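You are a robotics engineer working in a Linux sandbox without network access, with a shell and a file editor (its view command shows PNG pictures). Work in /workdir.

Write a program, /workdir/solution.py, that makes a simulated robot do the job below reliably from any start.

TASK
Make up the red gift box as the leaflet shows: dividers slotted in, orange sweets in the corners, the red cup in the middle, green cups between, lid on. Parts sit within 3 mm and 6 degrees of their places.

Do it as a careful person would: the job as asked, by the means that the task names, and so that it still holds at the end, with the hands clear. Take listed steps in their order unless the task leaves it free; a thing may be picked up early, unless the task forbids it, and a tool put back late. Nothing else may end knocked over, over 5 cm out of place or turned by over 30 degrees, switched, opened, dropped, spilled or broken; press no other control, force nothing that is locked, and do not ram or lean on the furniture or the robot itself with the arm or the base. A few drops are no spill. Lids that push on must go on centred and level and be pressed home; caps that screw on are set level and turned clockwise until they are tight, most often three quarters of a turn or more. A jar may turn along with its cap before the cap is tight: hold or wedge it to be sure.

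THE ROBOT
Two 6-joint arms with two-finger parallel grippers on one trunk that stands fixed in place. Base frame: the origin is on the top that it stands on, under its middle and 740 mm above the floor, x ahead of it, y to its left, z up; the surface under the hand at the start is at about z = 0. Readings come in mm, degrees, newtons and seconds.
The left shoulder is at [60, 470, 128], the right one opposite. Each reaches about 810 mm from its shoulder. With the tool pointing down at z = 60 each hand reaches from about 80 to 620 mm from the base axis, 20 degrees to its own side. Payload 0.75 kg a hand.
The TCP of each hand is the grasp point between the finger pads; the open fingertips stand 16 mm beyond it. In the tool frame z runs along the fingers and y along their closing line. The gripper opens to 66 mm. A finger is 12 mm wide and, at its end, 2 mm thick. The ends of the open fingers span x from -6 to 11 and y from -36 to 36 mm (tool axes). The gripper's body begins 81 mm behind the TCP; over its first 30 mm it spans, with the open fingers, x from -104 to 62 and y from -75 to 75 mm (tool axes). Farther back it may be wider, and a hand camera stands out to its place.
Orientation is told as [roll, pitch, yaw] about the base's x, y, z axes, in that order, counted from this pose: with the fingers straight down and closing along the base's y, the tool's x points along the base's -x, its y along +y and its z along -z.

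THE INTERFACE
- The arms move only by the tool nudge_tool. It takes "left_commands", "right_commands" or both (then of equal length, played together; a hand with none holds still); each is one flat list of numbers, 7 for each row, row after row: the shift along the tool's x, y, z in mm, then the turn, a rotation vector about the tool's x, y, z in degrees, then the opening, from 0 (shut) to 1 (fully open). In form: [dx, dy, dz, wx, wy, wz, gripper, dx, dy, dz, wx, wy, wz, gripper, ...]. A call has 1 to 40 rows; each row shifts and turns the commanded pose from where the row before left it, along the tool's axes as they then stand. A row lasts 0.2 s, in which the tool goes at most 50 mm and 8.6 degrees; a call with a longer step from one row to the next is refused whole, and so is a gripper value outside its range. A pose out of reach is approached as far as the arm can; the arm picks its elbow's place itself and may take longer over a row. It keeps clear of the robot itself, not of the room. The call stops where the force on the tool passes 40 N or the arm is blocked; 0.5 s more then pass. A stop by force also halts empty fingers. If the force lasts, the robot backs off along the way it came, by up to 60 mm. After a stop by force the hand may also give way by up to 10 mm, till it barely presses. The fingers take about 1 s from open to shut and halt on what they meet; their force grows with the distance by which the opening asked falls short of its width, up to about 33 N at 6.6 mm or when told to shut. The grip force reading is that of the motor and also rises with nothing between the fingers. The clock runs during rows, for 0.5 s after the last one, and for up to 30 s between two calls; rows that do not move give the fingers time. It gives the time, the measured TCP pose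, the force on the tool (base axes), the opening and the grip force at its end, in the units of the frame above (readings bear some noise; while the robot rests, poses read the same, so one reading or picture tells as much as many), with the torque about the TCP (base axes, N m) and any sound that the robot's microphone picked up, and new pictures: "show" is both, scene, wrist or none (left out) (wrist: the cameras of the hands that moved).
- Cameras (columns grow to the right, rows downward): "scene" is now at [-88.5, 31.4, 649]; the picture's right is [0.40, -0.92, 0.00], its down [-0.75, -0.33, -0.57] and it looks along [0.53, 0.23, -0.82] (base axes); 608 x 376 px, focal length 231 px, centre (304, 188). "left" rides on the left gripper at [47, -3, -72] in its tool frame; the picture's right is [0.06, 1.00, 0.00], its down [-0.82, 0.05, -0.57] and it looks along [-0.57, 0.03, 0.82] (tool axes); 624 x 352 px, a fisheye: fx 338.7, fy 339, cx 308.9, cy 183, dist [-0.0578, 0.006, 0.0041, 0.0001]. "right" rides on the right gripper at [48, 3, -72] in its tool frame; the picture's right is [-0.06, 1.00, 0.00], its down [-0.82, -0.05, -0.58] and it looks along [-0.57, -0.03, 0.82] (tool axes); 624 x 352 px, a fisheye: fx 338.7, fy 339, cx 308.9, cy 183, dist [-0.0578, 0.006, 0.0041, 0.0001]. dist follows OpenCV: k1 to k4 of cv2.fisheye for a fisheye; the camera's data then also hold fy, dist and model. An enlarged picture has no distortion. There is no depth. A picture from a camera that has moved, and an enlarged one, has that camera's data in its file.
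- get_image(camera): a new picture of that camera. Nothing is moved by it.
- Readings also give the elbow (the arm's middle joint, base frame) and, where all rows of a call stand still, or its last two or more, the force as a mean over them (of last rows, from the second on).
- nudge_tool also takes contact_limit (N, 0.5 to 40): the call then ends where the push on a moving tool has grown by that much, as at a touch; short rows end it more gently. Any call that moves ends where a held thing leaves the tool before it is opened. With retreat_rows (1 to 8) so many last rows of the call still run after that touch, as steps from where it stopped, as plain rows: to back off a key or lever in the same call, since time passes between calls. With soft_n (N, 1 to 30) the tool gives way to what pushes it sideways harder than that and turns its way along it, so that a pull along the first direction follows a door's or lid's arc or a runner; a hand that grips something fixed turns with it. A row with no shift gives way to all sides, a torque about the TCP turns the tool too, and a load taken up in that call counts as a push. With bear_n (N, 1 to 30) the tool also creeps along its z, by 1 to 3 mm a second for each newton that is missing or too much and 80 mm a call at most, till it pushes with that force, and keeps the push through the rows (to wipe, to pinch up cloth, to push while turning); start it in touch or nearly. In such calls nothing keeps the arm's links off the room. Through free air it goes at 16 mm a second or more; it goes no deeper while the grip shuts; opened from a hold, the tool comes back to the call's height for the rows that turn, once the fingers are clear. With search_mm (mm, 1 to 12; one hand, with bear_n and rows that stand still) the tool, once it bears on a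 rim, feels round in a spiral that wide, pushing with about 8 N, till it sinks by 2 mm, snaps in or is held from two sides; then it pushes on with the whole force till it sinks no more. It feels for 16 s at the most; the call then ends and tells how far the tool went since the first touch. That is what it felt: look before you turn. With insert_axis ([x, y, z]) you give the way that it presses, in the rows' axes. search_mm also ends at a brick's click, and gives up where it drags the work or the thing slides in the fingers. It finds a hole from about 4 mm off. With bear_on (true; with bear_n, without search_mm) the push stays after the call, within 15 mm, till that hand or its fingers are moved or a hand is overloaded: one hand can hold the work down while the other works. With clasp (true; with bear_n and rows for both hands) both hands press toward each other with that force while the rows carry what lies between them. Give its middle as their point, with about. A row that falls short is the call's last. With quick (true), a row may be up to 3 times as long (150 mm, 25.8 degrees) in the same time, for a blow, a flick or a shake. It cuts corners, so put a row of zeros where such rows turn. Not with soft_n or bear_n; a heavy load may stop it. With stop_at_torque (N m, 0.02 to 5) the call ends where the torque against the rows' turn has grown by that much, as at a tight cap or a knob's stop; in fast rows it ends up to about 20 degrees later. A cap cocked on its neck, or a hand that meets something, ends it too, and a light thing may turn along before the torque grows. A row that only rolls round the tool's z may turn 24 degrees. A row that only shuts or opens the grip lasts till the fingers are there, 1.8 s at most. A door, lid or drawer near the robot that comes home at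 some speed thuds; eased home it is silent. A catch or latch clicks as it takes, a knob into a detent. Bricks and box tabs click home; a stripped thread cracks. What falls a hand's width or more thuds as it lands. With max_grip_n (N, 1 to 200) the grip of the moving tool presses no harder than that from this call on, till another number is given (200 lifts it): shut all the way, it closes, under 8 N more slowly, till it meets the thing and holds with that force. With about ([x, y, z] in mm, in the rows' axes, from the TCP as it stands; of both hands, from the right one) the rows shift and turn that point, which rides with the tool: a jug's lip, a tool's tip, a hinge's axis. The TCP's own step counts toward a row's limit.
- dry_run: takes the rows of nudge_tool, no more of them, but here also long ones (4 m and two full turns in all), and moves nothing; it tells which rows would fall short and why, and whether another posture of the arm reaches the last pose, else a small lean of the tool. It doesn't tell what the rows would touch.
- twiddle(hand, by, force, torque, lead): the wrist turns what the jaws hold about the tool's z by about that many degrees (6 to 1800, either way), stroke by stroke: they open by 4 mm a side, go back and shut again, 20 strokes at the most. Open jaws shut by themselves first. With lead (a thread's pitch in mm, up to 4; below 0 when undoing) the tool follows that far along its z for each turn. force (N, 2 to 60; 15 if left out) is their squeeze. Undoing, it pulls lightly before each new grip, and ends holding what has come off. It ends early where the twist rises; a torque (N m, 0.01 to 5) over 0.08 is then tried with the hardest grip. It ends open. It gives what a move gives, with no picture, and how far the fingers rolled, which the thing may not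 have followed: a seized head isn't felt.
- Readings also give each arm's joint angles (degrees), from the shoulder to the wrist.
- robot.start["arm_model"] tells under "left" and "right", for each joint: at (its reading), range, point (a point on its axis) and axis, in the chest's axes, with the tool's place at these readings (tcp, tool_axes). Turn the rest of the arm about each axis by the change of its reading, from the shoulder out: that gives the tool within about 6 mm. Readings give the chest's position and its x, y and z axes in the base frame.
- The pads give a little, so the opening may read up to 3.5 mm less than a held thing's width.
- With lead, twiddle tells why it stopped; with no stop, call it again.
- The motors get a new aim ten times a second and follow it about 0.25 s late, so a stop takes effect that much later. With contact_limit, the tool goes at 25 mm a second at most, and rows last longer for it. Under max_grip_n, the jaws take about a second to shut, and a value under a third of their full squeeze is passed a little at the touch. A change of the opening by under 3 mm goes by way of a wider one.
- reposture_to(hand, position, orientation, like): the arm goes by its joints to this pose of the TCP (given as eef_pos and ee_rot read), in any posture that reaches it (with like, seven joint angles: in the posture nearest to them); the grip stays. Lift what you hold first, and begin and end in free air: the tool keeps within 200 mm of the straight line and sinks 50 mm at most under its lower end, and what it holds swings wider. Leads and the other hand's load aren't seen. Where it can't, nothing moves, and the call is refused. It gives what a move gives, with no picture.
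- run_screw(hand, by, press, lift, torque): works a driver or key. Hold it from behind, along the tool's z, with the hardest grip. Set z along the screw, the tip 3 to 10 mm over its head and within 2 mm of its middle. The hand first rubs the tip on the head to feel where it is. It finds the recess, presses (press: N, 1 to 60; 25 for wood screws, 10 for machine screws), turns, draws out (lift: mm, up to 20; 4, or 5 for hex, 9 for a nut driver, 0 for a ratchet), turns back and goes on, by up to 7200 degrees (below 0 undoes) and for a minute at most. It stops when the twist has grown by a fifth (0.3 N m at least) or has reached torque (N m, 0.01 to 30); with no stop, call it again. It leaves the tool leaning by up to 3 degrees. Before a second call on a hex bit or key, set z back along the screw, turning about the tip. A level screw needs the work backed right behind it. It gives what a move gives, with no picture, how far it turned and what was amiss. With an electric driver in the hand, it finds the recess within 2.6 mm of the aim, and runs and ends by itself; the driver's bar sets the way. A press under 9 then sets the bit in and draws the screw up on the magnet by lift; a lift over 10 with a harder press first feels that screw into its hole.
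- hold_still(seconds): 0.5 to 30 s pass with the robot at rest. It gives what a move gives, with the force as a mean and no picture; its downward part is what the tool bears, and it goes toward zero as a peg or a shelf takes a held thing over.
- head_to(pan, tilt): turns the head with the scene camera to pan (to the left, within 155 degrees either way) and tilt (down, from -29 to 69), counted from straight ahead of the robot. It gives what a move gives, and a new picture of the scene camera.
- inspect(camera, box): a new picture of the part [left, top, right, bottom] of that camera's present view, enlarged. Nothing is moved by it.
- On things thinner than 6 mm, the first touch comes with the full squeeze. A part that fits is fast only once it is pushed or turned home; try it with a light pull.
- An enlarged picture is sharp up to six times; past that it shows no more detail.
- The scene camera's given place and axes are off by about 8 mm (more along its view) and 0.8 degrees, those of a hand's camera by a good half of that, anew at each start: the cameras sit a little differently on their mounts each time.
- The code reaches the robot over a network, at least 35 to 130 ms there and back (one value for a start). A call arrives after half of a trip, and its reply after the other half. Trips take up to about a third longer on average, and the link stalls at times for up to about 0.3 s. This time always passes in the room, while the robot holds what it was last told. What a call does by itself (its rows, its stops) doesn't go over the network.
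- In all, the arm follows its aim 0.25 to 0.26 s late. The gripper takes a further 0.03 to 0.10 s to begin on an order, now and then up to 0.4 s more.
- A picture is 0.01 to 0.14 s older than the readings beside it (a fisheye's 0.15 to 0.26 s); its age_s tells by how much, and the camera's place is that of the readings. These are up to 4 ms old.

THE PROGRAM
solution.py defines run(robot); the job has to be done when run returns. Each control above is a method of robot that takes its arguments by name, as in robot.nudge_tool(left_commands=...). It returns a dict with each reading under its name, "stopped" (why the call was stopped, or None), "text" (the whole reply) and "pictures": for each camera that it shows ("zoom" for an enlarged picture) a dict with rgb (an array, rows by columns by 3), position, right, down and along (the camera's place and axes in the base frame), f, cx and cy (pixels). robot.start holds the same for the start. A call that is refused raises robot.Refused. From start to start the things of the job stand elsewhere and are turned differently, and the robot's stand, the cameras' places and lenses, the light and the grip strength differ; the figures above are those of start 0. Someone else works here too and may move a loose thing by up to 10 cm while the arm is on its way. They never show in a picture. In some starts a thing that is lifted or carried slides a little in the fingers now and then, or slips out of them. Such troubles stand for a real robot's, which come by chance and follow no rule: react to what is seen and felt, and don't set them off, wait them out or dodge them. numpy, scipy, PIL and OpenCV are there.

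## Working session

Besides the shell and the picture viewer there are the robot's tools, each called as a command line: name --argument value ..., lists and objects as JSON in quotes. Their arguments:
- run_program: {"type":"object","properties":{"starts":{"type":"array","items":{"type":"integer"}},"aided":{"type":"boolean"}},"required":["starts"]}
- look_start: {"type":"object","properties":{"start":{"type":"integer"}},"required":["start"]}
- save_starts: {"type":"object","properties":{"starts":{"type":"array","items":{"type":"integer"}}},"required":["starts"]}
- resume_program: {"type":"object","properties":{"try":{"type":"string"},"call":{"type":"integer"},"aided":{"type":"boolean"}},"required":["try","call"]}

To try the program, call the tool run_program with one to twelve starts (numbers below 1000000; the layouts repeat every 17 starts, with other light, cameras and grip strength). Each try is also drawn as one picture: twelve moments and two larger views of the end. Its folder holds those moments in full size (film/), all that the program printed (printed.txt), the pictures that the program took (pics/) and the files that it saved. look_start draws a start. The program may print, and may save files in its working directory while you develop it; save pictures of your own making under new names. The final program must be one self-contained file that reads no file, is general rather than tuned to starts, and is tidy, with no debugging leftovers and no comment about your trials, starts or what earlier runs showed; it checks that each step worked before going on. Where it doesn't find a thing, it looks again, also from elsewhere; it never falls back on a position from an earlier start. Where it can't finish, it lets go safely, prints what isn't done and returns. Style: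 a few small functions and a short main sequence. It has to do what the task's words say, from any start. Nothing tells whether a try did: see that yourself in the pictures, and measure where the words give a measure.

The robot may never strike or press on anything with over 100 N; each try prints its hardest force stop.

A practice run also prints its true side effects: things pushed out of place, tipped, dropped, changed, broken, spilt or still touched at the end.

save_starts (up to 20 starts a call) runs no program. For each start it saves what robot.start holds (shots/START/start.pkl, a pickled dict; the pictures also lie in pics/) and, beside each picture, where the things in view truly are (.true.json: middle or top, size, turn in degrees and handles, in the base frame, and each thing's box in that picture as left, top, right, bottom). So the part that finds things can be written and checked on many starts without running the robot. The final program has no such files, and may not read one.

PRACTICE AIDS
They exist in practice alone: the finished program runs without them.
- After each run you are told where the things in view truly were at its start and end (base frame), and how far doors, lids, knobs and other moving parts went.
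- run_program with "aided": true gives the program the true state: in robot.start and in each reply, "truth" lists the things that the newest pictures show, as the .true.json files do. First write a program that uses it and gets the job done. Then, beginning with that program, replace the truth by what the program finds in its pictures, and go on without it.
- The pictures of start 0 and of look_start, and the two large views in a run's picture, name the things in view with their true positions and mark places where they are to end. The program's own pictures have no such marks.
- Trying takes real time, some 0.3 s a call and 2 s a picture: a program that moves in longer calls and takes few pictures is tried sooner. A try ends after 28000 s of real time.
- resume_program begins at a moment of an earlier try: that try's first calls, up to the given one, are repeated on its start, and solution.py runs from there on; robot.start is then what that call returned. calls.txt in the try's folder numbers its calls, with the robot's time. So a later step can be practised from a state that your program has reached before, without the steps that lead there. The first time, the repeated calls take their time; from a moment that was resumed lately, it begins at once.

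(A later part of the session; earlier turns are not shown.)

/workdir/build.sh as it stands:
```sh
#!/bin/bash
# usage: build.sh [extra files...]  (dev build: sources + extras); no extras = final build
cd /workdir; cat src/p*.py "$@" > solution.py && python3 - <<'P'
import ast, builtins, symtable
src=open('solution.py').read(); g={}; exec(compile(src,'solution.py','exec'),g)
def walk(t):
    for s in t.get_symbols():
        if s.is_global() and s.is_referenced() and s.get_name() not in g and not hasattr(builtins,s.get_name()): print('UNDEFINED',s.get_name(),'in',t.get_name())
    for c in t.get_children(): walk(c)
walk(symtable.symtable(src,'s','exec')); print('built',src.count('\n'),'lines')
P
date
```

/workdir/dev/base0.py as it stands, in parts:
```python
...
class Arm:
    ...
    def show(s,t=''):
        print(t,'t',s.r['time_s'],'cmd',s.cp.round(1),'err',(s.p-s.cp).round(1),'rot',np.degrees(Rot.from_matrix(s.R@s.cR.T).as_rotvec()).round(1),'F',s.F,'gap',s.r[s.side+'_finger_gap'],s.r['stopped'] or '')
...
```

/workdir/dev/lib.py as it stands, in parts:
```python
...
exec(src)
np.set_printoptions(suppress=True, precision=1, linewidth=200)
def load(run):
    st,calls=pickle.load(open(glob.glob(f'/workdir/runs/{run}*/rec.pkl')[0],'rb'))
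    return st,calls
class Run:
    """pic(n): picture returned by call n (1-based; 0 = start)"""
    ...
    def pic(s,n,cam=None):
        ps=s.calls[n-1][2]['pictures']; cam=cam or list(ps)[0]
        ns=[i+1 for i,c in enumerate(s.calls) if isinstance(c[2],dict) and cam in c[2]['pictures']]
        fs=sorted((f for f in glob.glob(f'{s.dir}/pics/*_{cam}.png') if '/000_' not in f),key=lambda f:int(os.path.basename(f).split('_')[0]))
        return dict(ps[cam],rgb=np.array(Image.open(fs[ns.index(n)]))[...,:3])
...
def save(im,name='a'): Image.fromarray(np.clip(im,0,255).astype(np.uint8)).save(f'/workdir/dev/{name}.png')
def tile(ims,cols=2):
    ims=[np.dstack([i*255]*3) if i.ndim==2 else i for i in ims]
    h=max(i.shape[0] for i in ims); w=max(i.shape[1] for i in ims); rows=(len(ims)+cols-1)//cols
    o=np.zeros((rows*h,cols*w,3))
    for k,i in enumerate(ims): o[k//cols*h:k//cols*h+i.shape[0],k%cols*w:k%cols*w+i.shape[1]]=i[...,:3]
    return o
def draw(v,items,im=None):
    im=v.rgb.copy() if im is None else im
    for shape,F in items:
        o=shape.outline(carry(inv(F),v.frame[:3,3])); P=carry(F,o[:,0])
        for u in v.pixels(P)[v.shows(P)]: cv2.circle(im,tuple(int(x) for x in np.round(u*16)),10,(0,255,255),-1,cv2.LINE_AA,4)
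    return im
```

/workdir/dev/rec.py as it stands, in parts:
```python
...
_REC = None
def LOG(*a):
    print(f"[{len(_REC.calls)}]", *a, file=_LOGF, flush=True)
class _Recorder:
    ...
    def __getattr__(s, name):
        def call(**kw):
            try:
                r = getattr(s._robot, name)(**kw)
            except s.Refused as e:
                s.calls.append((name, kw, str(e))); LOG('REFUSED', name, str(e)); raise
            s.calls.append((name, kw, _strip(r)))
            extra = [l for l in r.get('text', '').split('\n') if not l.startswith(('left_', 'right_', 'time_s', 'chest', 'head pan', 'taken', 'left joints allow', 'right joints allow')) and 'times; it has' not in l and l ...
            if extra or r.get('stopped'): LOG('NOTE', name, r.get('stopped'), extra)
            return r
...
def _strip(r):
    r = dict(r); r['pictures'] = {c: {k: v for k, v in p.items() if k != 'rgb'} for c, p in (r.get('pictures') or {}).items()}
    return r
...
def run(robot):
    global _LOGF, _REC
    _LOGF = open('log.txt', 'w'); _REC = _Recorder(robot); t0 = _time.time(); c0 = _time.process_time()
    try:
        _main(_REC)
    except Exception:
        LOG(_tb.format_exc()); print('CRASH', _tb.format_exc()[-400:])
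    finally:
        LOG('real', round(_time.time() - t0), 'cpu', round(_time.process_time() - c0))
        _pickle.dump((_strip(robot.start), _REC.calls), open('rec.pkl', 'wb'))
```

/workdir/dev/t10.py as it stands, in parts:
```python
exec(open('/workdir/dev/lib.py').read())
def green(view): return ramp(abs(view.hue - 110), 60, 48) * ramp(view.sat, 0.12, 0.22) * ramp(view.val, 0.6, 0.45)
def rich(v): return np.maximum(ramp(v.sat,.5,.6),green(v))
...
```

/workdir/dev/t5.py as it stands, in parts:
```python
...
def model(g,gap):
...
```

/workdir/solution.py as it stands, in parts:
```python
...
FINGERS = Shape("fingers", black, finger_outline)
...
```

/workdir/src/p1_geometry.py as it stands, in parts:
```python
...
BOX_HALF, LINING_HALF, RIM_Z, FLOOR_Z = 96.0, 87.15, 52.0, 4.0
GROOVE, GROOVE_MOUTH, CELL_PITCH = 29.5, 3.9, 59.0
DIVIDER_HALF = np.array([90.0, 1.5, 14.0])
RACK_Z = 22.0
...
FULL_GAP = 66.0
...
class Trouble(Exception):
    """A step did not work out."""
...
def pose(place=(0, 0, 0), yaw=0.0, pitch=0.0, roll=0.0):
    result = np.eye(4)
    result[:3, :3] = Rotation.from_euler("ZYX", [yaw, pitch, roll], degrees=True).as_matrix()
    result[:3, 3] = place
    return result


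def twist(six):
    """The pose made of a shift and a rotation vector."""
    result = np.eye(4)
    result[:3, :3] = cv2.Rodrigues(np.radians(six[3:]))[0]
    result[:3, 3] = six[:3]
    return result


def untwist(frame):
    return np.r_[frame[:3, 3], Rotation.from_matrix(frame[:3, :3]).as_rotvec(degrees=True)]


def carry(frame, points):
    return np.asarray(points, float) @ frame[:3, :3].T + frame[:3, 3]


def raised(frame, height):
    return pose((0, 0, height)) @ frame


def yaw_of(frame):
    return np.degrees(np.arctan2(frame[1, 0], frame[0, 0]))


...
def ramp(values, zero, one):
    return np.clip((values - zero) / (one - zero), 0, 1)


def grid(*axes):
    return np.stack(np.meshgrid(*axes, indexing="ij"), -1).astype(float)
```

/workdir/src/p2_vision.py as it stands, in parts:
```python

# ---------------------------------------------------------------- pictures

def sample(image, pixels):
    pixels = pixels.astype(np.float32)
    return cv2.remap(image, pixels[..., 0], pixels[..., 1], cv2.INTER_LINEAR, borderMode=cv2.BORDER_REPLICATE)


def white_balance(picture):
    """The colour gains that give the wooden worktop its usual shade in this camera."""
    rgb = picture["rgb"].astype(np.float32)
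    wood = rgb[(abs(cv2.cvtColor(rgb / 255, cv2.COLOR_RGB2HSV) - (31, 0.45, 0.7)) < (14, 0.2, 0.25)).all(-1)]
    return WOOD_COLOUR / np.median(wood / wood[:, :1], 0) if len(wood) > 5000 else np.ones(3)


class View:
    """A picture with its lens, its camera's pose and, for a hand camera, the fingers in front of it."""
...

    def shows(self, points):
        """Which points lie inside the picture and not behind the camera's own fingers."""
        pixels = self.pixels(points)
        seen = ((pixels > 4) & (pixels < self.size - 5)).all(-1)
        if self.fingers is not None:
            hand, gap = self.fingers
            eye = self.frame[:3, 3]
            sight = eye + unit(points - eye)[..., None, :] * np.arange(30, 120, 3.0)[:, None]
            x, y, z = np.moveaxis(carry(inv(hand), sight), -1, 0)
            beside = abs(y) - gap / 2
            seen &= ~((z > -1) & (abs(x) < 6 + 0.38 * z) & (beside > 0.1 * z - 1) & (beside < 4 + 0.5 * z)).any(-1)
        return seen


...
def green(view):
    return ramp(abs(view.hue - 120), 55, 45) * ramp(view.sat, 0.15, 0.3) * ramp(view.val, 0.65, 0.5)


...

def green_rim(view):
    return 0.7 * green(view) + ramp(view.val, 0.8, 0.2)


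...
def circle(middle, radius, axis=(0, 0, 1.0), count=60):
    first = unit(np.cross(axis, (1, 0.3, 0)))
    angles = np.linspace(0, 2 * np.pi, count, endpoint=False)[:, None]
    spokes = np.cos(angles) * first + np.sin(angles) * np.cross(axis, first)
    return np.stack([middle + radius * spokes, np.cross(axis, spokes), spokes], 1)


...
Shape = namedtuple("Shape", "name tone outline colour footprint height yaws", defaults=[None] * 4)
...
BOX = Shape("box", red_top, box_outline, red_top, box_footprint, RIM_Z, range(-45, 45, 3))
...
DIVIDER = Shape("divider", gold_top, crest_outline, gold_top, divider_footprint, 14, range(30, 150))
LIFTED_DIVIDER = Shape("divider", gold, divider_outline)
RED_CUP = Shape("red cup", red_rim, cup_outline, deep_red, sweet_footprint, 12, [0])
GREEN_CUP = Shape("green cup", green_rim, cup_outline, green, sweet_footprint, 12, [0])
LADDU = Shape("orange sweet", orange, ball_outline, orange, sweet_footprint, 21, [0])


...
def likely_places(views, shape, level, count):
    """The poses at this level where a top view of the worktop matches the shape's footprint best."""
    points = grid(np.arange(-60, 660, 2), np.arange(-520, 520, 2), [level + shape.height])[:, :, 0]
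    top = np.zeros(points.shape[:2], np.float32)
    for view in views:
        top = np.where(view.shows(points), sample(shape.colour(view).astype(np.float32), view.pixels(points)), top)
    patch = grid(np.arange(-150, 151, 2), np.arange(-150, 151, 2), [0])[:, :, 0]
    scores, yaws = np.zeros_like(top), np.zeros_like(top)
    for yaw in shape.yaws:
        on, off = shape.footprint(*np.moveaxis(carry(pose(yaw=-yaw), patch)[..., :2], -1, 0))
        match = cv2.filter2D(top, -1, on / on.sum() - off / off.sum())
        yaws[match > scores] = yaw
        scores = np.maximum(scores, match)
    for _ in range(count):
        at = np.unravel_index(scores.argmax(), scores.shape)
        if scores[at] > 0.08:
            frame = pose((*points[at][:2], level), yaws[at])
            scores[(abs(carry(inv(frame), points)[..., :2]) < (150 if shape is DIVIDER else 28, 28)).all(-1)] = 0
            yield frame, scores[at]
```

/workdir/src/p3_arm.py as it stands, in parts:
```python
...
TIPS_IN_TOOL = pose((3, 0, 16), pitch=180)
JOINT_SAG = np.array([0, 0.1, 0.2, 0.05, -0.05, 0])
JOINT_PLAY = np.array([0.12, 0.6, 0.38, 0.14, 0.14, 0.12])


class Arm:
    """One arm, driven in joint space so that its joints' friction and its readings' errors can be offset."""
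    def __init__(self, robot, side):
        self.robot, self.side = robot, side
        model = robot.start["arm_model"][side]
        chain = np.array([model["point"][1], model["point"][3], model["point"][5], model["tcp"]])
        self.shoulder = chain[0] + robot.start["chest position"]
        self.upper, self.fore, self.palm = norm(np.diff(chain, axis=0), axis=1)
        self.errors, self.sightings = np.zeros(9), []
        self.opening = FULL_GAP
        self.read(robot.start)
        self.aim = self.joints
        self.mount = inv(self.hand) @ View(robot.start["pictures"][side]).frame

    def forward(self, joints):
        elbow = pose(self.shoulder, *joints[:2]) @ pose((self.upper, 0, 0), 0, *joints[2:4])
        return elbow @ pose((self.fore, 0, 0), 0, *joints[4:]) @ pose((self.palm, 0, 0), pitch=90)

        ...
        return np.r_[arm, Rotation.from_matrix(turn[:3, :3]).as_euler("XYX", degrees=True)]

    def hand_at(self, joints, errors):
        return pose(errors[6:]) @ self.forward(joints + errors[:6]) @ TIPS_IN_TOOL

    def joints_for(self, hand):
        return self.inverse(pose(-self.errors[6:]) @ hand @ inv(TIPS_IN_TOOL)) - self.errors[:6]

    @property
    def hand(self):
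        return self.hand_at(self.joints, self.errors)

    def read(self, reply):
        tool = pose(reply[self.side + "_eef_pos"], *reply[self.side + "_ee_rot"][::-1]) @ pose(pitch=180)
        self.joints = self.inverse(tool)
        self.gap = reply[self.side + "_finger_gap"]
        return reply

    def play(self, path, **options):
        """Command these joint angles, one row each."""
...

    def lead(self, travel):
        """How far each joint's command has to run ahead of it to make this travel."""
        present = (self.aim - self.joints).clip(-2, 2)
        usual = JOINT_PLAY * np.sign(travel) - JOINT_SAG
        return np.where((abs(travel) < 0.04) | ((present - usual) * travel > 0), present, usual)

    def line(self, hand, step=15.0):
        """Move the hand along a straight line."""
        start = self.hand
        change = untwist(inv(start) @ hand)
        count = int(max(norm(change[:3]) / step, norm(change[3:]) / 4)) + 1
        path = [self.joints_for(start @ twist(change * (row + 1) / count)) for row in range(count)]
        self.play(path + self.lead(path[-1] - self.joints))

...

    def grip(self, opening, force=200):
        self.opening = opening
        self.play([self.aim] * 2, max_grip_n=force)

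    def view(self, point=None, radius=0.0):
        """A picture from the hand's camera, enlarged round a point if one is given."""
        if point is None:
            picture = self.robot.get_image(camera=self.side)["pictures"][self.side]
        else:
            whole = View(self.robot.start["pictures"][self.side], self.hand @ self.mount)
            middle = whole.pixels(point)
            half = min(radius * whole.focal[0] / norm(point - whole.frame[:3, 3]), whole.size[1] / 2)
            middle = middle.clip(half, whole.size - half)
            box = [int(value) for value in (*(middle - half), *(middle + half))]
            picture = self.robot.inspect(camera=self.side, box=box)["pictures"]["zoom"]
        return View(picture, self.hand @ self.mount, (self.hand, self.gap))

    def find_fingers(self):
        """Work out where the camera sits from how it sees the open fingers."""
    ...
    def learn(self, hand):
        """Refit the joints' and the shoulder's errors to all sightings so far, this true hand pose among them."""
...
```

```bash
cd /workdir && python3 - <<'E'
def rep(a,b):
    global s
    assert s.count(a)==1,a
    s=s.replace(a,b)
s=open('src/p2_vision.py').read()
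rep("ramp(abs(view.hue - 120), 55, 45) * ramp(view.sat, 0.15, 0.3) * ramp(view.val, 0.65, 0.5)","ramp(abs(view.hue - 110), 60, 48) * ramp(view.sat, 0.12, 0.22) * ramp(view.val, 0.6, 0.45)")
rep('''def green_rim(view):''','''def pastry(view):
    return ramp(abs(view.hue - 36), 7, 5) * ramp(view.sat, 0.45, 0.55) * ramp(view.val, 0.4, 0.5)


def brown(view):
    return ramp(abs(view.hue - 21), 8, 6) * ramp(view.sat, 0.4, 0.5)


def rich(view):
    return np.maximum(ramp(view.sat, 0.5, 0.6), green(view))


def green_rim(view):''')
rep('''RED_CUP = Shape("red cup", red_rim, cup_outline, deep_red, sweet_footprint, 12, [0])
GREEN_CUP = Shape("green cup", green_rim, cup_outline, green, sweet_footprint, 12, [0])
LADDU = Shape("orange sweet", orange, ball_outline, orange, sweet_footprint, 21, [0])
''','''ANY_SWEET = Shape("sweet", None, None, rich, sweet_footprint, 17, [0])
RED_CUP = Shape("red cup", red_rim, cup_outline)
GREEN_CUP = Shape("green cup", green_rim, cup_outline)
LADDU = Shape("orange sweet", orange, ball_outline)
''')
rep('''            yield frame, scores[at]
''','''            yield frame


def kind_of_sweet(view, frame):
    """Which sweet stands there, going by its mix of colours."""
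    disc = np.vstack([circle((0, 0, 17), radius, count=4 * radius)[:, 0] for radius in range(1, 24, 2)])

    def part(tone):
        return view.read(tone, carry(frame, disc)).mean()

    if part(green) > 0.02 and part(pastry) > 0.2:
        return GREEN_CUP
    if part(orange) > 0.38 and part(pastry) < 0.3:
        return LADDU
    return RED_CUP if part(deep_red) > 0.08 and part(brown) > 0.3 else None


def notches_up(view, divider):
    """Whether the divider's top face is broken where the notches are."""
    along = np.arange(-50, 51.0)
    crest = view.read(gold_top, carry(divider, grid(along, [0], DIVIDER_HALF[2:]).reshape(-1, 3)))
    return max(crest[abs(along - notch) < 6].min() for notch in (-GROOVE, GROOVE)) < 0.55 * np.median(crest)
''')
rep('''    def shows(self, points):''','''    def read(self, tone, points):
        return sample(tone(self).astype(np.float32), self.pixels(points)[None])[0]

    def shows(self, points):''')
s=s.rstrip('\n')+'\n\n'
open('src/p2_vision.py','w').write(s)

s=open('src/p3_arm.py').read()
rep('''JOINT_SAG = np.array([0, 0.1, 0.2, 0.05, -0.05, 0])
JOINT_PLAY = np.array([0.12, 0.6, 0.38, 0.14, 0.14, 0.12])
''','''SINKING_LEAD = np.array([0, -0.05, -0.3, 0, 0, 0])
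RISING_LAG = 16.0
''')
rep('''        self.opening = FULL_GAP
        self.read(robot.start)
        self.aim = self.joints
        self.mount = inv(self.hand) @ View(robot.start["pictures"][side]).frame
''','''        self.limits = np.delete(model["range"], 2, axis=0).T
        self.opening, self.lead = FULL_GAP, SINKING_LEAD
        self.read(robot.start)
        self.lens, self.gains = View(robot.start["pictures"][side]), white_balance(robot.start["pictures"][side])
        self.mount = inv(self.hand) @ self.lens.frame
        self.restart()
''')
rep('''    @property
    def hand(self):''','''    def reaches(self, *hands):
        joints = np.array([self.joints_for(hand) for hand in hands])
        return ((joints > self.limits[0] + 4) & (joints < self.limits[1] - 4)).all() and joints[:, 2].min() > 22

    @property
    def hand(self):''')
rep('''        self.gap = reply[self.side + "_finger_gap"]
        return reply
''','''        self.posture, self.gap = reply[self.side + "_joint angles"], reply[self.side + "_finger_gap"]
        return reply

    def restart(self):
        """Give the arm an absolute aim where it stands, from which the relative rows can be counted."""
        self.aim = self.joints + SINKING_LEAD
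        tool = self.forward(self.aim) @ pose(pitch=180)
        angles = Rotation.from_matrix(tool[:3, :3]).as_euler("xyz", degrees=True)
        self.read(self.robot.reposture_to(hand=self.side, position=tool[:3, 3].tolist(),
                                          orientation=angles.tolist(), like=list(self.posture)))
''')
rep('''                self.aim = self.joints
                raise''','''                self.restart()
                raise''')
a=s.index('    def lead(self'); b=s.index('    def grip(')
s=s[:a]+'''    def line(self, *hands, step=12.0):
        """Move the hand through these poses along straight lines."""
        path = []
        for start, end in zip([self.hand, *hands], hands):
            change = untwist(inv(start) @ end)
            count = int(max(norm(change[:3]) / step, norm(change[3:]) / 3)) + 1
            path += [self.joints_for(start @ twist(change * (row + 1) / count)) for row in range(count)]
        self.play(path + self.lead)

    def lift(self, height):
        self.line(raised(self.hand, height + RISING_LAG))

    def settle(self, hand, within=1.0, tries=6):
        """Bring the hand there. Friction is only even while it sinks, so each correction begins with a hop."""
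        for _ in range(tries):
            self.line(raised(hand, RISING_LAG + 8), hand)
            miss = untwist(inv(hand) @ self.hand)
            if norm((self.hand - hand)[:3, 3] * (1, 1, 0.4)) < within and norm(miss[3:]) < 0.7 * within:
                return
            self.lead = (self.lead + 0.5 * (self.joints_for(hand) - self.joints)).clip(-1, 1)

    def swing(self, hand):
        """Go there by the joints. The wrist rolls at the end of the way that is farther from the worktop's edges."""
        goal, path = self.joints_for(hand) + SINKING_LEAD, [self.aim]
        roll_first = abs(self.hand[0, 3] - 270) < abs(hand[0, 3] - 270)
        extra = np.r_[np.zeros(5), (goal - self.aim)[5] - (goal - self.aim)[5].clip(-45, 45)]
        for joints in (self.aim + extra if roll_first else goal - extra, goal):
            tools = [self.forward(between) for between in np.linspace(path[-1], joints, 9)]
            steps = np.array([untwist(inv(a) @ b) for a, b in zip(tools, tools[1:])])
            count = int(8 * max(norm(steps[:, :3], axis=1).max() / 35, norm(steps[:, 3:], axis=1).max() / 8)) + 1
            path += list(np.linspace(path[-1], joints, count + 1)[1:])
        self.lead = SINKING_LEAD
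        self.play(path[1:] + [goal])

    def go(self, hand):
        """Rise clear of the work, cross over and come down to this pose."""
        if self.hand[2, 3] < TRAVEL_Z - RISING_LAG - 5:
            self.line(raised(self.hand, TRAVEL_Z - self.hand[2, 3]))
        self.swing(raised(hand, max(0, TRAVEL_Z - hand[2, 3])))
        if hand[2, 3] < TRAVEL_Z:
            self.line(hand, hand)

    def park(self):
        self.go(pose((300, self.shoulder[1] * 0.55, 180), yaw=-np.sign(self.shoulder[1]) * 40))
        self.swing(pose((300, self.shoulder[1] * 1.05, 230)))

'''+s[b:]
rep('''            whole = View(self.robot.start["pictures"][self.side], self.hand @ self.mount)
''','''            whole = self.lens
            whole.frame = self.hand @ self.mount
''')
rep("return View(picture, self.hand @ self.mount,","return View(picture, self.gains, self.hand @ self.mount,")
rep("RISING_LAG = 16.0\n","RISING_LAG = 16.0\nTRAVEL_Z = 112.0\n")
s=s.rstrip('\n')+'\n\n'
open('src/p3_arm.py','w').write(s)
E
cat > src/p4_bench.py <<'E'

# ---------------------------------------------------------------- the worktop

ON_TABLE = (8, 8, 0.01, 0.01, 0.01, 3)


def square(frame, half, z):
    return carry(frame, grid((-half, half), (-half, half), [z]).reshape(-1, 3))


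class Bench:
    """Both arms, the scene camera and the box that they all refer to."""

    def __init__(self, robot):
        self.robot = robot
        self.arms = self.left, self.right = Arm(robot, "left"), Arm(robot, "right")
        self.correction, self.box = np.eye(4), None
        picture = robot.head_to(pan=0, tilt=62)["pictures"]["scene"]
        self.scene, self.gains = View(picture), white_balance(picture)

    def view(self, points):
        """The scene camera's picture, enlarged round these points."""
        pixels = self.scene.pixels(carry(inv(self.correction), points)).clip(0, self.scene.size)
        box = [int(value) for value in (*pixels.min(0), *pixels.max(0))]
        view = View(self.robot.inspect(camera="scene", box=box)["pictures"]["zoom"], self.gains)
        view.frame = self.correction @ view.frame
        return view

    def survey(self):
        return [self.view(grid(xs, ys, [20]).reshape(-1, 3))
                for xs in ((-70, 260), (230, 640)) for ys in ((-500, 20), (-20, 500))]

    def find(self, shape, level=0.0, count=1, spread=ON_TABLE):
        views = self.survey()
        fits = [fit(views, shape, frame, spread, 8) for frame in likely_places(views, shape, level, count + 2)]
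        return [found.frame for found in fits if found.share > 0.65][:count]

    def box_view(self):
        """A close view of the box, which also keeps its pose up to date."""
        view = self.view(square(self.box, 120, RIM_Z))
        found = fit([view], BOX, self.box, ON_TABLE, 12)
        if found.share > 0.3:
            self.box = found.frame
        return view

    def calibrate(self):
        """Find the box, level the scene camera on it and let each hand see it from several sides."""
        for arm in self.arms:
            arm.find_fingers()
            arm.park()
        loose = (15, 15, 10, 1, 1, 3)
        boxes = self.find(BOX, spread=loose)
        if not boxes:
            raise Trouble("the box is not in sight")
        seen = fit([self.view(square(boxes[0], 120, RIM_Z))], BOX, boxes[0], loose, 8).frame
        self.box = pose((*seen[:2, 3], 0), yaw_of(seen))
        self.correction = self.box @ inv(seen)
        for arm in self.arms:
            heading = np.degrees(np.arctan2(*(self.box[:2, 3] - arm.shoulder[:2])[::-1]))
            for turn, back, pitch in ((0, 70, 0), (-100, 20, 10), (100, 20, 10), (0, 130, -30)):
                hand = pose(self.box[:3, 3], heading + turn) @ pose((-back, 0, 130), pitch=pitch)
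                if arm.reaches(hand):
                    arm.go(hand)
                    self.sight(arm)
            arm.park()

    def sight(self, arm):
        """Tell the arm where its hand truly is, from how its camera sees the box."""
        found = fit([arm.view()], BOX, self.box, (20, 20, 15, 4, 4, 4), 25 if arm.sightings else 60)
        if found.share > 0.55:
            arm.learn(self.box @ inv(found.frame) @ arm.hand)
        return found.share > 0.55

E
cat > src/p5_dividers.py <<'E'

# ---------------------------------------------------------------- dividers

def watch_box(bench):
    """Put the right hand's camera where it sees the box from the side."""
    bench.right.go(bench.box @ pose(yaw=80) @ pose((-150, 0, 150), pitch=-35))
    bench.sight(bench.right)


def both_views(bench):
    """The box as the scene camera and the watching hand see it."""
    above = bench.box_view()
    aside = bench.right.view(carry(bench.box, (0, 0, RIM_Z)), 135)
    found = fit([aside], BOX, bench.box, (3, 3, 3, 0.5, 0.5, 0.5), 12)
    if found.share > 0.3:
        aside.frame = bench.box @ inv(found.frame) @ aside.frame
    return [above, aside]


def end_offsets(divider, place):
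    """How far the ends of a divider's top edge are from where they would be at this place."""
    ends = DIVIDER_HALF * [(1, 0, 1), (-1, 0, 1)]
    return carry(inv(place) @ divider, ends) - ends


def take_divider(bench, divider):
    arm, hold = bench.left, pose((0, 0, 1), pitch=-15)
    divider = divider @ pose(yaw=180)
    arm.go(raised(divider @ hold, 50))
    found = fit([arm.view()], DIVIDER, divider, (8, 8, 1, 0.3, 0.3, 3), 25)
    if found.share < 0.6:
        raise Trouble("the divider is no longer where it was")
    arm.grip(22)
    arm.settle(found.frame @ hold, 1.3)
    arm.grip(0)
    held = inv(arm.hand) @ found.frame
    arm.lift(45)
    return held


def slot_divider(bench, held, slot):
    arm = bench.left
    above = raised(slot, RIM_Z - FLOOR_Z + 5)
    arm.go(raised(above, 10) @ inv(held))
    for _ in range(5):
        found = fit(both_views(bench), LIFTED_DIVIDER, arm.hand @ held, (6, 6, 6, 1, 4, 3), 20)
        if found.share < 0.3:
            raise Trouble("the divider is not in the fingers")
        held = inv(arm.hand) @ found.frame
        if (abs(end_offsets(found.frame, above)) < (1.2, 1.5, 2.5)).all():
            break
        arm.settle(above @ inv(held))
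    for height in (34, 8, -1):
        arm.line(raised(slot, height) @ inv(held), step=4)
        found = fit(both_views(bench), DIVIDER, arm.hand @ held, (0.5, 3, 6, 0.1, 4, 2), 20)
        end_offsets(found.frame, raised(slot, height))
    arm.grip(16)
    arm.lift(50)
    arm.grip(FULL_GAP)
    end_offsets(fit(both_views(bench), DIVIDER, slot, (0.5, 3, 6, 0.1, 4, 2), 20).frame, slot)

E
cat > dev/x4.py <<'E'
def run(robot):
    b=Bench(robot); b.calibrate(); LOG('box',untwist(b.box),'errors',b.left.errors,b.right.errors)
    ds=b.find(DIVIDER,RACK_Z,4); v=b.view(np.vstack([square(d,100,0) for d in ds]))
    ds.sort(key=lambda d:not notches_up(v,d)); LOG([notches_up(v,d) for d in ds])
    watch_box(b)
    for d,(yaw,off) in zip(ds,((-90,-1),(-90,1),(0,-1),(0,1))):
        held=take_divider(b,d); LOG('gap',b.left.gap)
        slot_divider(b,held,b.box@pose(yaw=yaw)@pose((0,off*GROOVE,FLOOR_Z+14)))
    b.right.park(); b.left.park(); b.box_view()
E
cat >> dev/rec.py <<'E'
_fit = fit
def fit(views, shape, guess, spread, reach=0):
    f = _fit(views, shape, guess, spread, reach)
    if len(views) < 4:
        LOG('  fit', shape.name, '%.2f' % f.share, untwist(inv(guess) @ f.frame), 'at', f.frame[:3, 3])
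        _REC.fits = getattr(_REC, 'fits', []) + [(len(_REC.calls), [k for k, v in globals().items() if v is shape], guess, spread, reach, f.frame, [(v.frame, v.fingers) for v in views])]
        _pickle.dump(_REC.fits, open('fits.pkl', 'wb'))
    return f
if 'end_offsets' in globals():
    _eo = end_offsets
    def end_offsets(*a):
        r = _eo(*a); LOG('    ends', *r); return r
_settle = Arm.settle
def _settle2(s, hand, *a, **k):
    n = len(_REC.calls); r = _settle(s, hand, *a, **k); LOG('    settle', len(_REC.calls) - n, (s.hand - hand)[:3, 3], 'at', hand[:3, 3]); return r
Arm.settle = _settle2
E
./build.sh dev/x4.py dev/rec.py; python3 -c "
import pickle;print(pickle.load(open('shots/0/start.pkl','rb'))['arm_model']['left']['range'])"
```

```text
built 772 lines
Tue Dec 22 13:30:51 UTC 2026
[[-175.0, 175.0], [-104.0, 70.0], [0.0, 0.0], [2.0, 178.0], [-175.0, 175.0], [-105.0, 126.0], [-175.0, 175.0]]
```

run_program --starts '[24]' --aided true

```text
start 24: the program ran to its end; ended at 3 s after 4 calls; force stops 0; side effects: none; picture: runs/014_start24/film.png
truly, at the start (base frame, mm): red gift box middle [290.0, 61.0, 26.0], turned -89.0 degrees; gold divider middle [133.0, 285.0, 22.0], turned -95.0 degrees; gold divider middle [169.0, 282.0, 22.0], turned -95.0 degrees; gold divider middle [204.0, 279.0, 22.0], turned -95.0 degrees; gold divider middle [240.0, 276.0, 22.0], turned -95.0 degrees; orange laddu middle [126.0, 18.0, 19.0], turned -27.0 degrees; orange laddu middle [51.0, -166.0, 19.0], turned 99.0 degrees; orange laddu middle [147.0, -50.0, 19.0], turned 98.0 degrees; orange laddu middle [437.0, -6.0, 19.0], turned -81.0 degrees; cup of fried rings middle [238.0, -194.0, 20.0], turned 40.0 degrees; cup of fried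 rings middle [359.0, -114.0, 20.0], turned -82.0 degrees; cup of fried rings middle [460.0, -321.0, 16.0], turned -83.0 degrees; cup of fried rings middle [153.0, -144.0, 16.0], turned 139.0 degrees; cup of fried coils middle [386.0, -260.0, 20.0], turned 106.0 degrees; window lid middle [471.0, 287.0, 17.0], turned -91.0 degrees; square steel tray middle [313.0, -187.0, 6.0], turned -90.0 degrees
truly, at the end (base frame, mm): red gift box middle [290.0, 61.0, 26.0], turned -89.0 degrees; gold divider middle [133.0, 285.0, 22.0], turned -95.0 degrees; gold divider middle [169.0, 282.0, 22.0], turned -95.0 degrees; gold divider middle [204.0, 279.0, 22.0], turned -95.0 degrees; gold divider middle [240.0, 276.0, 22.0], turned -95.0 degrees; orange laddu middle [126.0, 18.0, 19.0], turned -27.0 degrees; orange laddu middle [51.0, -166.0, 19.0], turned 99.0 degrees; orange laddu middle [147.0, -50.0, 19.0], turned 98.0 degrees; orange laddu middle [437.0, -6.0, 19.0], turned -81.0 degrees; cup of fried rings middle [238.0, -194.0, 20.0], turned 40.0 degrees; cup of fried rings middle [359.0, -114.0, 20.0], turned -82.0 degrees; cup of fried rings middle [460.0, -321.0, 16.0], turned -83.0 degrees; cup of fried rings middle [153.0, -144.0, 16.0], turned 139.0 degrees; cup of fried coils middle [386.0, -260.0, 20.0], turned 106.0 degrees; window lid middle [471.0, 287.0, 17.0], turned -91.0 degrees; square steel tray middle [313.0, -187.0, 6.0], turned -90.0 degrees
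CRASH s', []) + [(len(_REC.calls), [k for k, v in globals().items() if v is shape], guess, spread, reach, f.frame, [(v.frame, v.fingers) for v in views])]
                ~~~~~~~~~~~~~~~~~~~~~~~~~~^~~~~~~~~~~~~~~~~~~~~~~~~~~~~~~~~~~~~~~~~~~~~~~~~~~~~~~~~~~~~~~~~~~~~~~~~~~~~~~~~~~~~~~~~~~~~~~~~~~~~~~~~~~~~~~~~~~~~~~~~~~~~~~~~~~~~~~~~~~~
TypeError: unsupported operand type(s) for +: 'function' and 'list'
```

```bash
cd /workdir && cat runs/014_start24/log.txt | cut -c1-220
```

```text
[4]   fit fingers 1.00 [  7.9  -0.5 -10.5   0.1  -0.   -0. ] at [330.3 125.8 240.7]
[4] Traceback (most recent call last):
  File "solution.py", line 751, in run
    _main(_REC)
    ~~~~~^^^^^^
  File "solution.py", line 712, in run
    b=Bench(robot); b.calibrate(); LOG('box',untwist(b.box),'errors',b.left.errors,b.right.errors)
                    ~~~~~~~~~~~^^
  File "solution.py", line 625, in calibrate
    arm.find_fingers()
    ~~~~~~~~~~~~~~~~^^
  File "solution.py", line 559, in find_fingers
    found = max((fit([view], FINGERS, self.hand @ pose((0.4 * depth, 0, -depth)), (8, 8, 8, 0.3, 0.3, 0.3), 40)
                 for depth in (-8, 0, 8)), key=lambda result: result.share)
  File "solution.py", line 559, in <genexpr>
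    found = max((fit([view], FINGERS, self.hand @ pose((0.4 * depth, 0, -depth)), (8, 8, 8, 0.3, 0.3, 0.3), 40)
                 ~~~^^^^^^^^^^^^^^^^^^^^^^^^^^^^^^^^^^^^^^^^^^^^^^^^^^^^^^^^^^^^^^^^^^^^^^^^^^^^^^^^^^^^^^^^^^^
  File "solution.py", line 762, in fit
    _REC.fits = getattr(_REC, 'fits', []) + [(len(_REC.calls), [k for k, v in globals().items() if v is shape], guess, spread, reach, f.frame, [(v.frame, v.fingers) for v in views])]
                ~~~~~~~~~~~~~~~~~~~~~~~~~~^~~~~~~~~~~~~~~~~~~~~~~~~~~~~~~~~~~~~~~~~~~~~~~~~~~~~~~~~~~~~~~~~~~~~~~~~~~~~~~~~~~~~~~~~~~~~~~~~~~~~~~~~~~~~~~~~~~~~~~~~~~~~~~~~~~~~~~~~~~~
TypeError: unsupported operand type(s) for +: 'function' and 'list'

[4] real 3 cpu 0
```

```bash
cd /workdir && python3 - <<'E'
s=open('dev/rec.py').read()
a=s.index('_fit = fit'); b=s.index("if 'end_offsets'")
s=s[:a]+'''_fit = fit; _FITS = []; _vinit = View.__init__
def _vinit2(s, picture, gains=1.0, *a):
    _vinit(s, picture, gains, *a); s.call, s.gains = picture.get('call', 0), gains
View.__init__ = _vinit2
_NAMES = {'box': 'red gift box', 'lid': 'window lid', 'divider': 'gold divider', 'red cup': 'cup of fried coils', 'green cup': 'cup of fried rings', 'orange sweet': 'orange laddu'}
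def _true(shape, frame):
    T = _REC.calls[-1][2].get('truth') if isinstance(_REC.calls[-1][2], dict) else None
    ts = [t for t in T or [] if t['name'] == _NAMES.get(shape.name)]
    if not ts: return ''
    t = min(ts, key=lambda t: norm(t['centre'] - frame[:3, 3]))
    return 'true %d %d %d y%d t%d' % (*t['centre'], t['yaw'], t['tilt'])
def fit(views, shape, guess, spread, reach=0):
    f = _fit(views, shape, guess, spread, reach)
    if len(views) < 4 and not (shape is FINGERS and f.share < .75):
        LOG('  fit#%d' % len(_FITS), shape.name, '%.2f' % f.share, untwist(inv(guess) @ f.frame), 'at', f.frame[:3, 3], _true(shape, f.frame))
        _FITS.append(([k for k, v in globals().items() if v is shape][0], guess, spread, reach, f.frame, [(v.call, v.gains, v.frame, v.fingers) for v in views]))
        _pickle.dump(_FITS, open('fits.pkl', 'wb'))
    return f
'''+s[b:]
s=s.replace("            s.calls.append((name, kw, _strip(r)))\n","            s.calls.append((name, kw, _strip(r)))\n            for p in (r.get('pictures') or {}).values(): p['call'] = len(s.calls)\n")
s=s.replace("print('CRASH', _tb.format_exc()[-400:])","print('CRASH', _tb.format_exc()[-150:])").replace("LOG(_tb.format_exc())","LOG(''.join(l for l in _tb.format_exc().splitlines(True) if '~' not in l and '^^' not in l))")
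s=s.replace("np.set_printoptions(suppress=True, precision=1, linewidth=200)","np.set_printoptions(linewidth=200, formatter={'float': '{:.1f}'.format})")
open('dev/rec.py','w').write(s)
E
cat >> dev/lib.py <<'E'
def getfit(R,k):
    name,guess,spread,reach,F,vs=pickle.load(open(R.dir+'/fits.pkl','rb'))[k]
    return [View(R.pic(c),g,fr,fi) for c,g,fr,fi in vs],globals()[name],guess,spread,reach,F
E
cat > dev/show.py <<'E'
# show.py RUN cols scale fitnumbers... (or cN for the picture of call N)
exec(open('/workdir/dev/lib.py').read())
R=Run(sys.argv[1]); ims=[]
for k in sys.argv[4:]:
    if k[0]=='c': ims.append(R.pic(int(k[1:]))['rgb']); continue
    vs,sh,g,sp,re,F=getfit(R,int(k)); ims+=[draw(v,[(sh,F)]) for v in vs]
sc=float(sys.argv[3]); save(cv2.resize(tile(ims,int(sys.argv[2])),None,fx=sc,fy=sc,interpolation=cv2.INTER_AREA))
E
./build.sh dev/x4.py dev/rec.py
```

```text
built 783 lines
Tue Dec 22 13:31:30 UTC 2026
```

run_program --starts '[26]' --aided true

```text
start 26: the program ran to its end; ended at 242 s after 185 calls; force stops 0; side effects: none; picture: runs/015_start26/film.png
truly, at the start (base frame, mm): 
truly, at the end (base frame, mm):
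```

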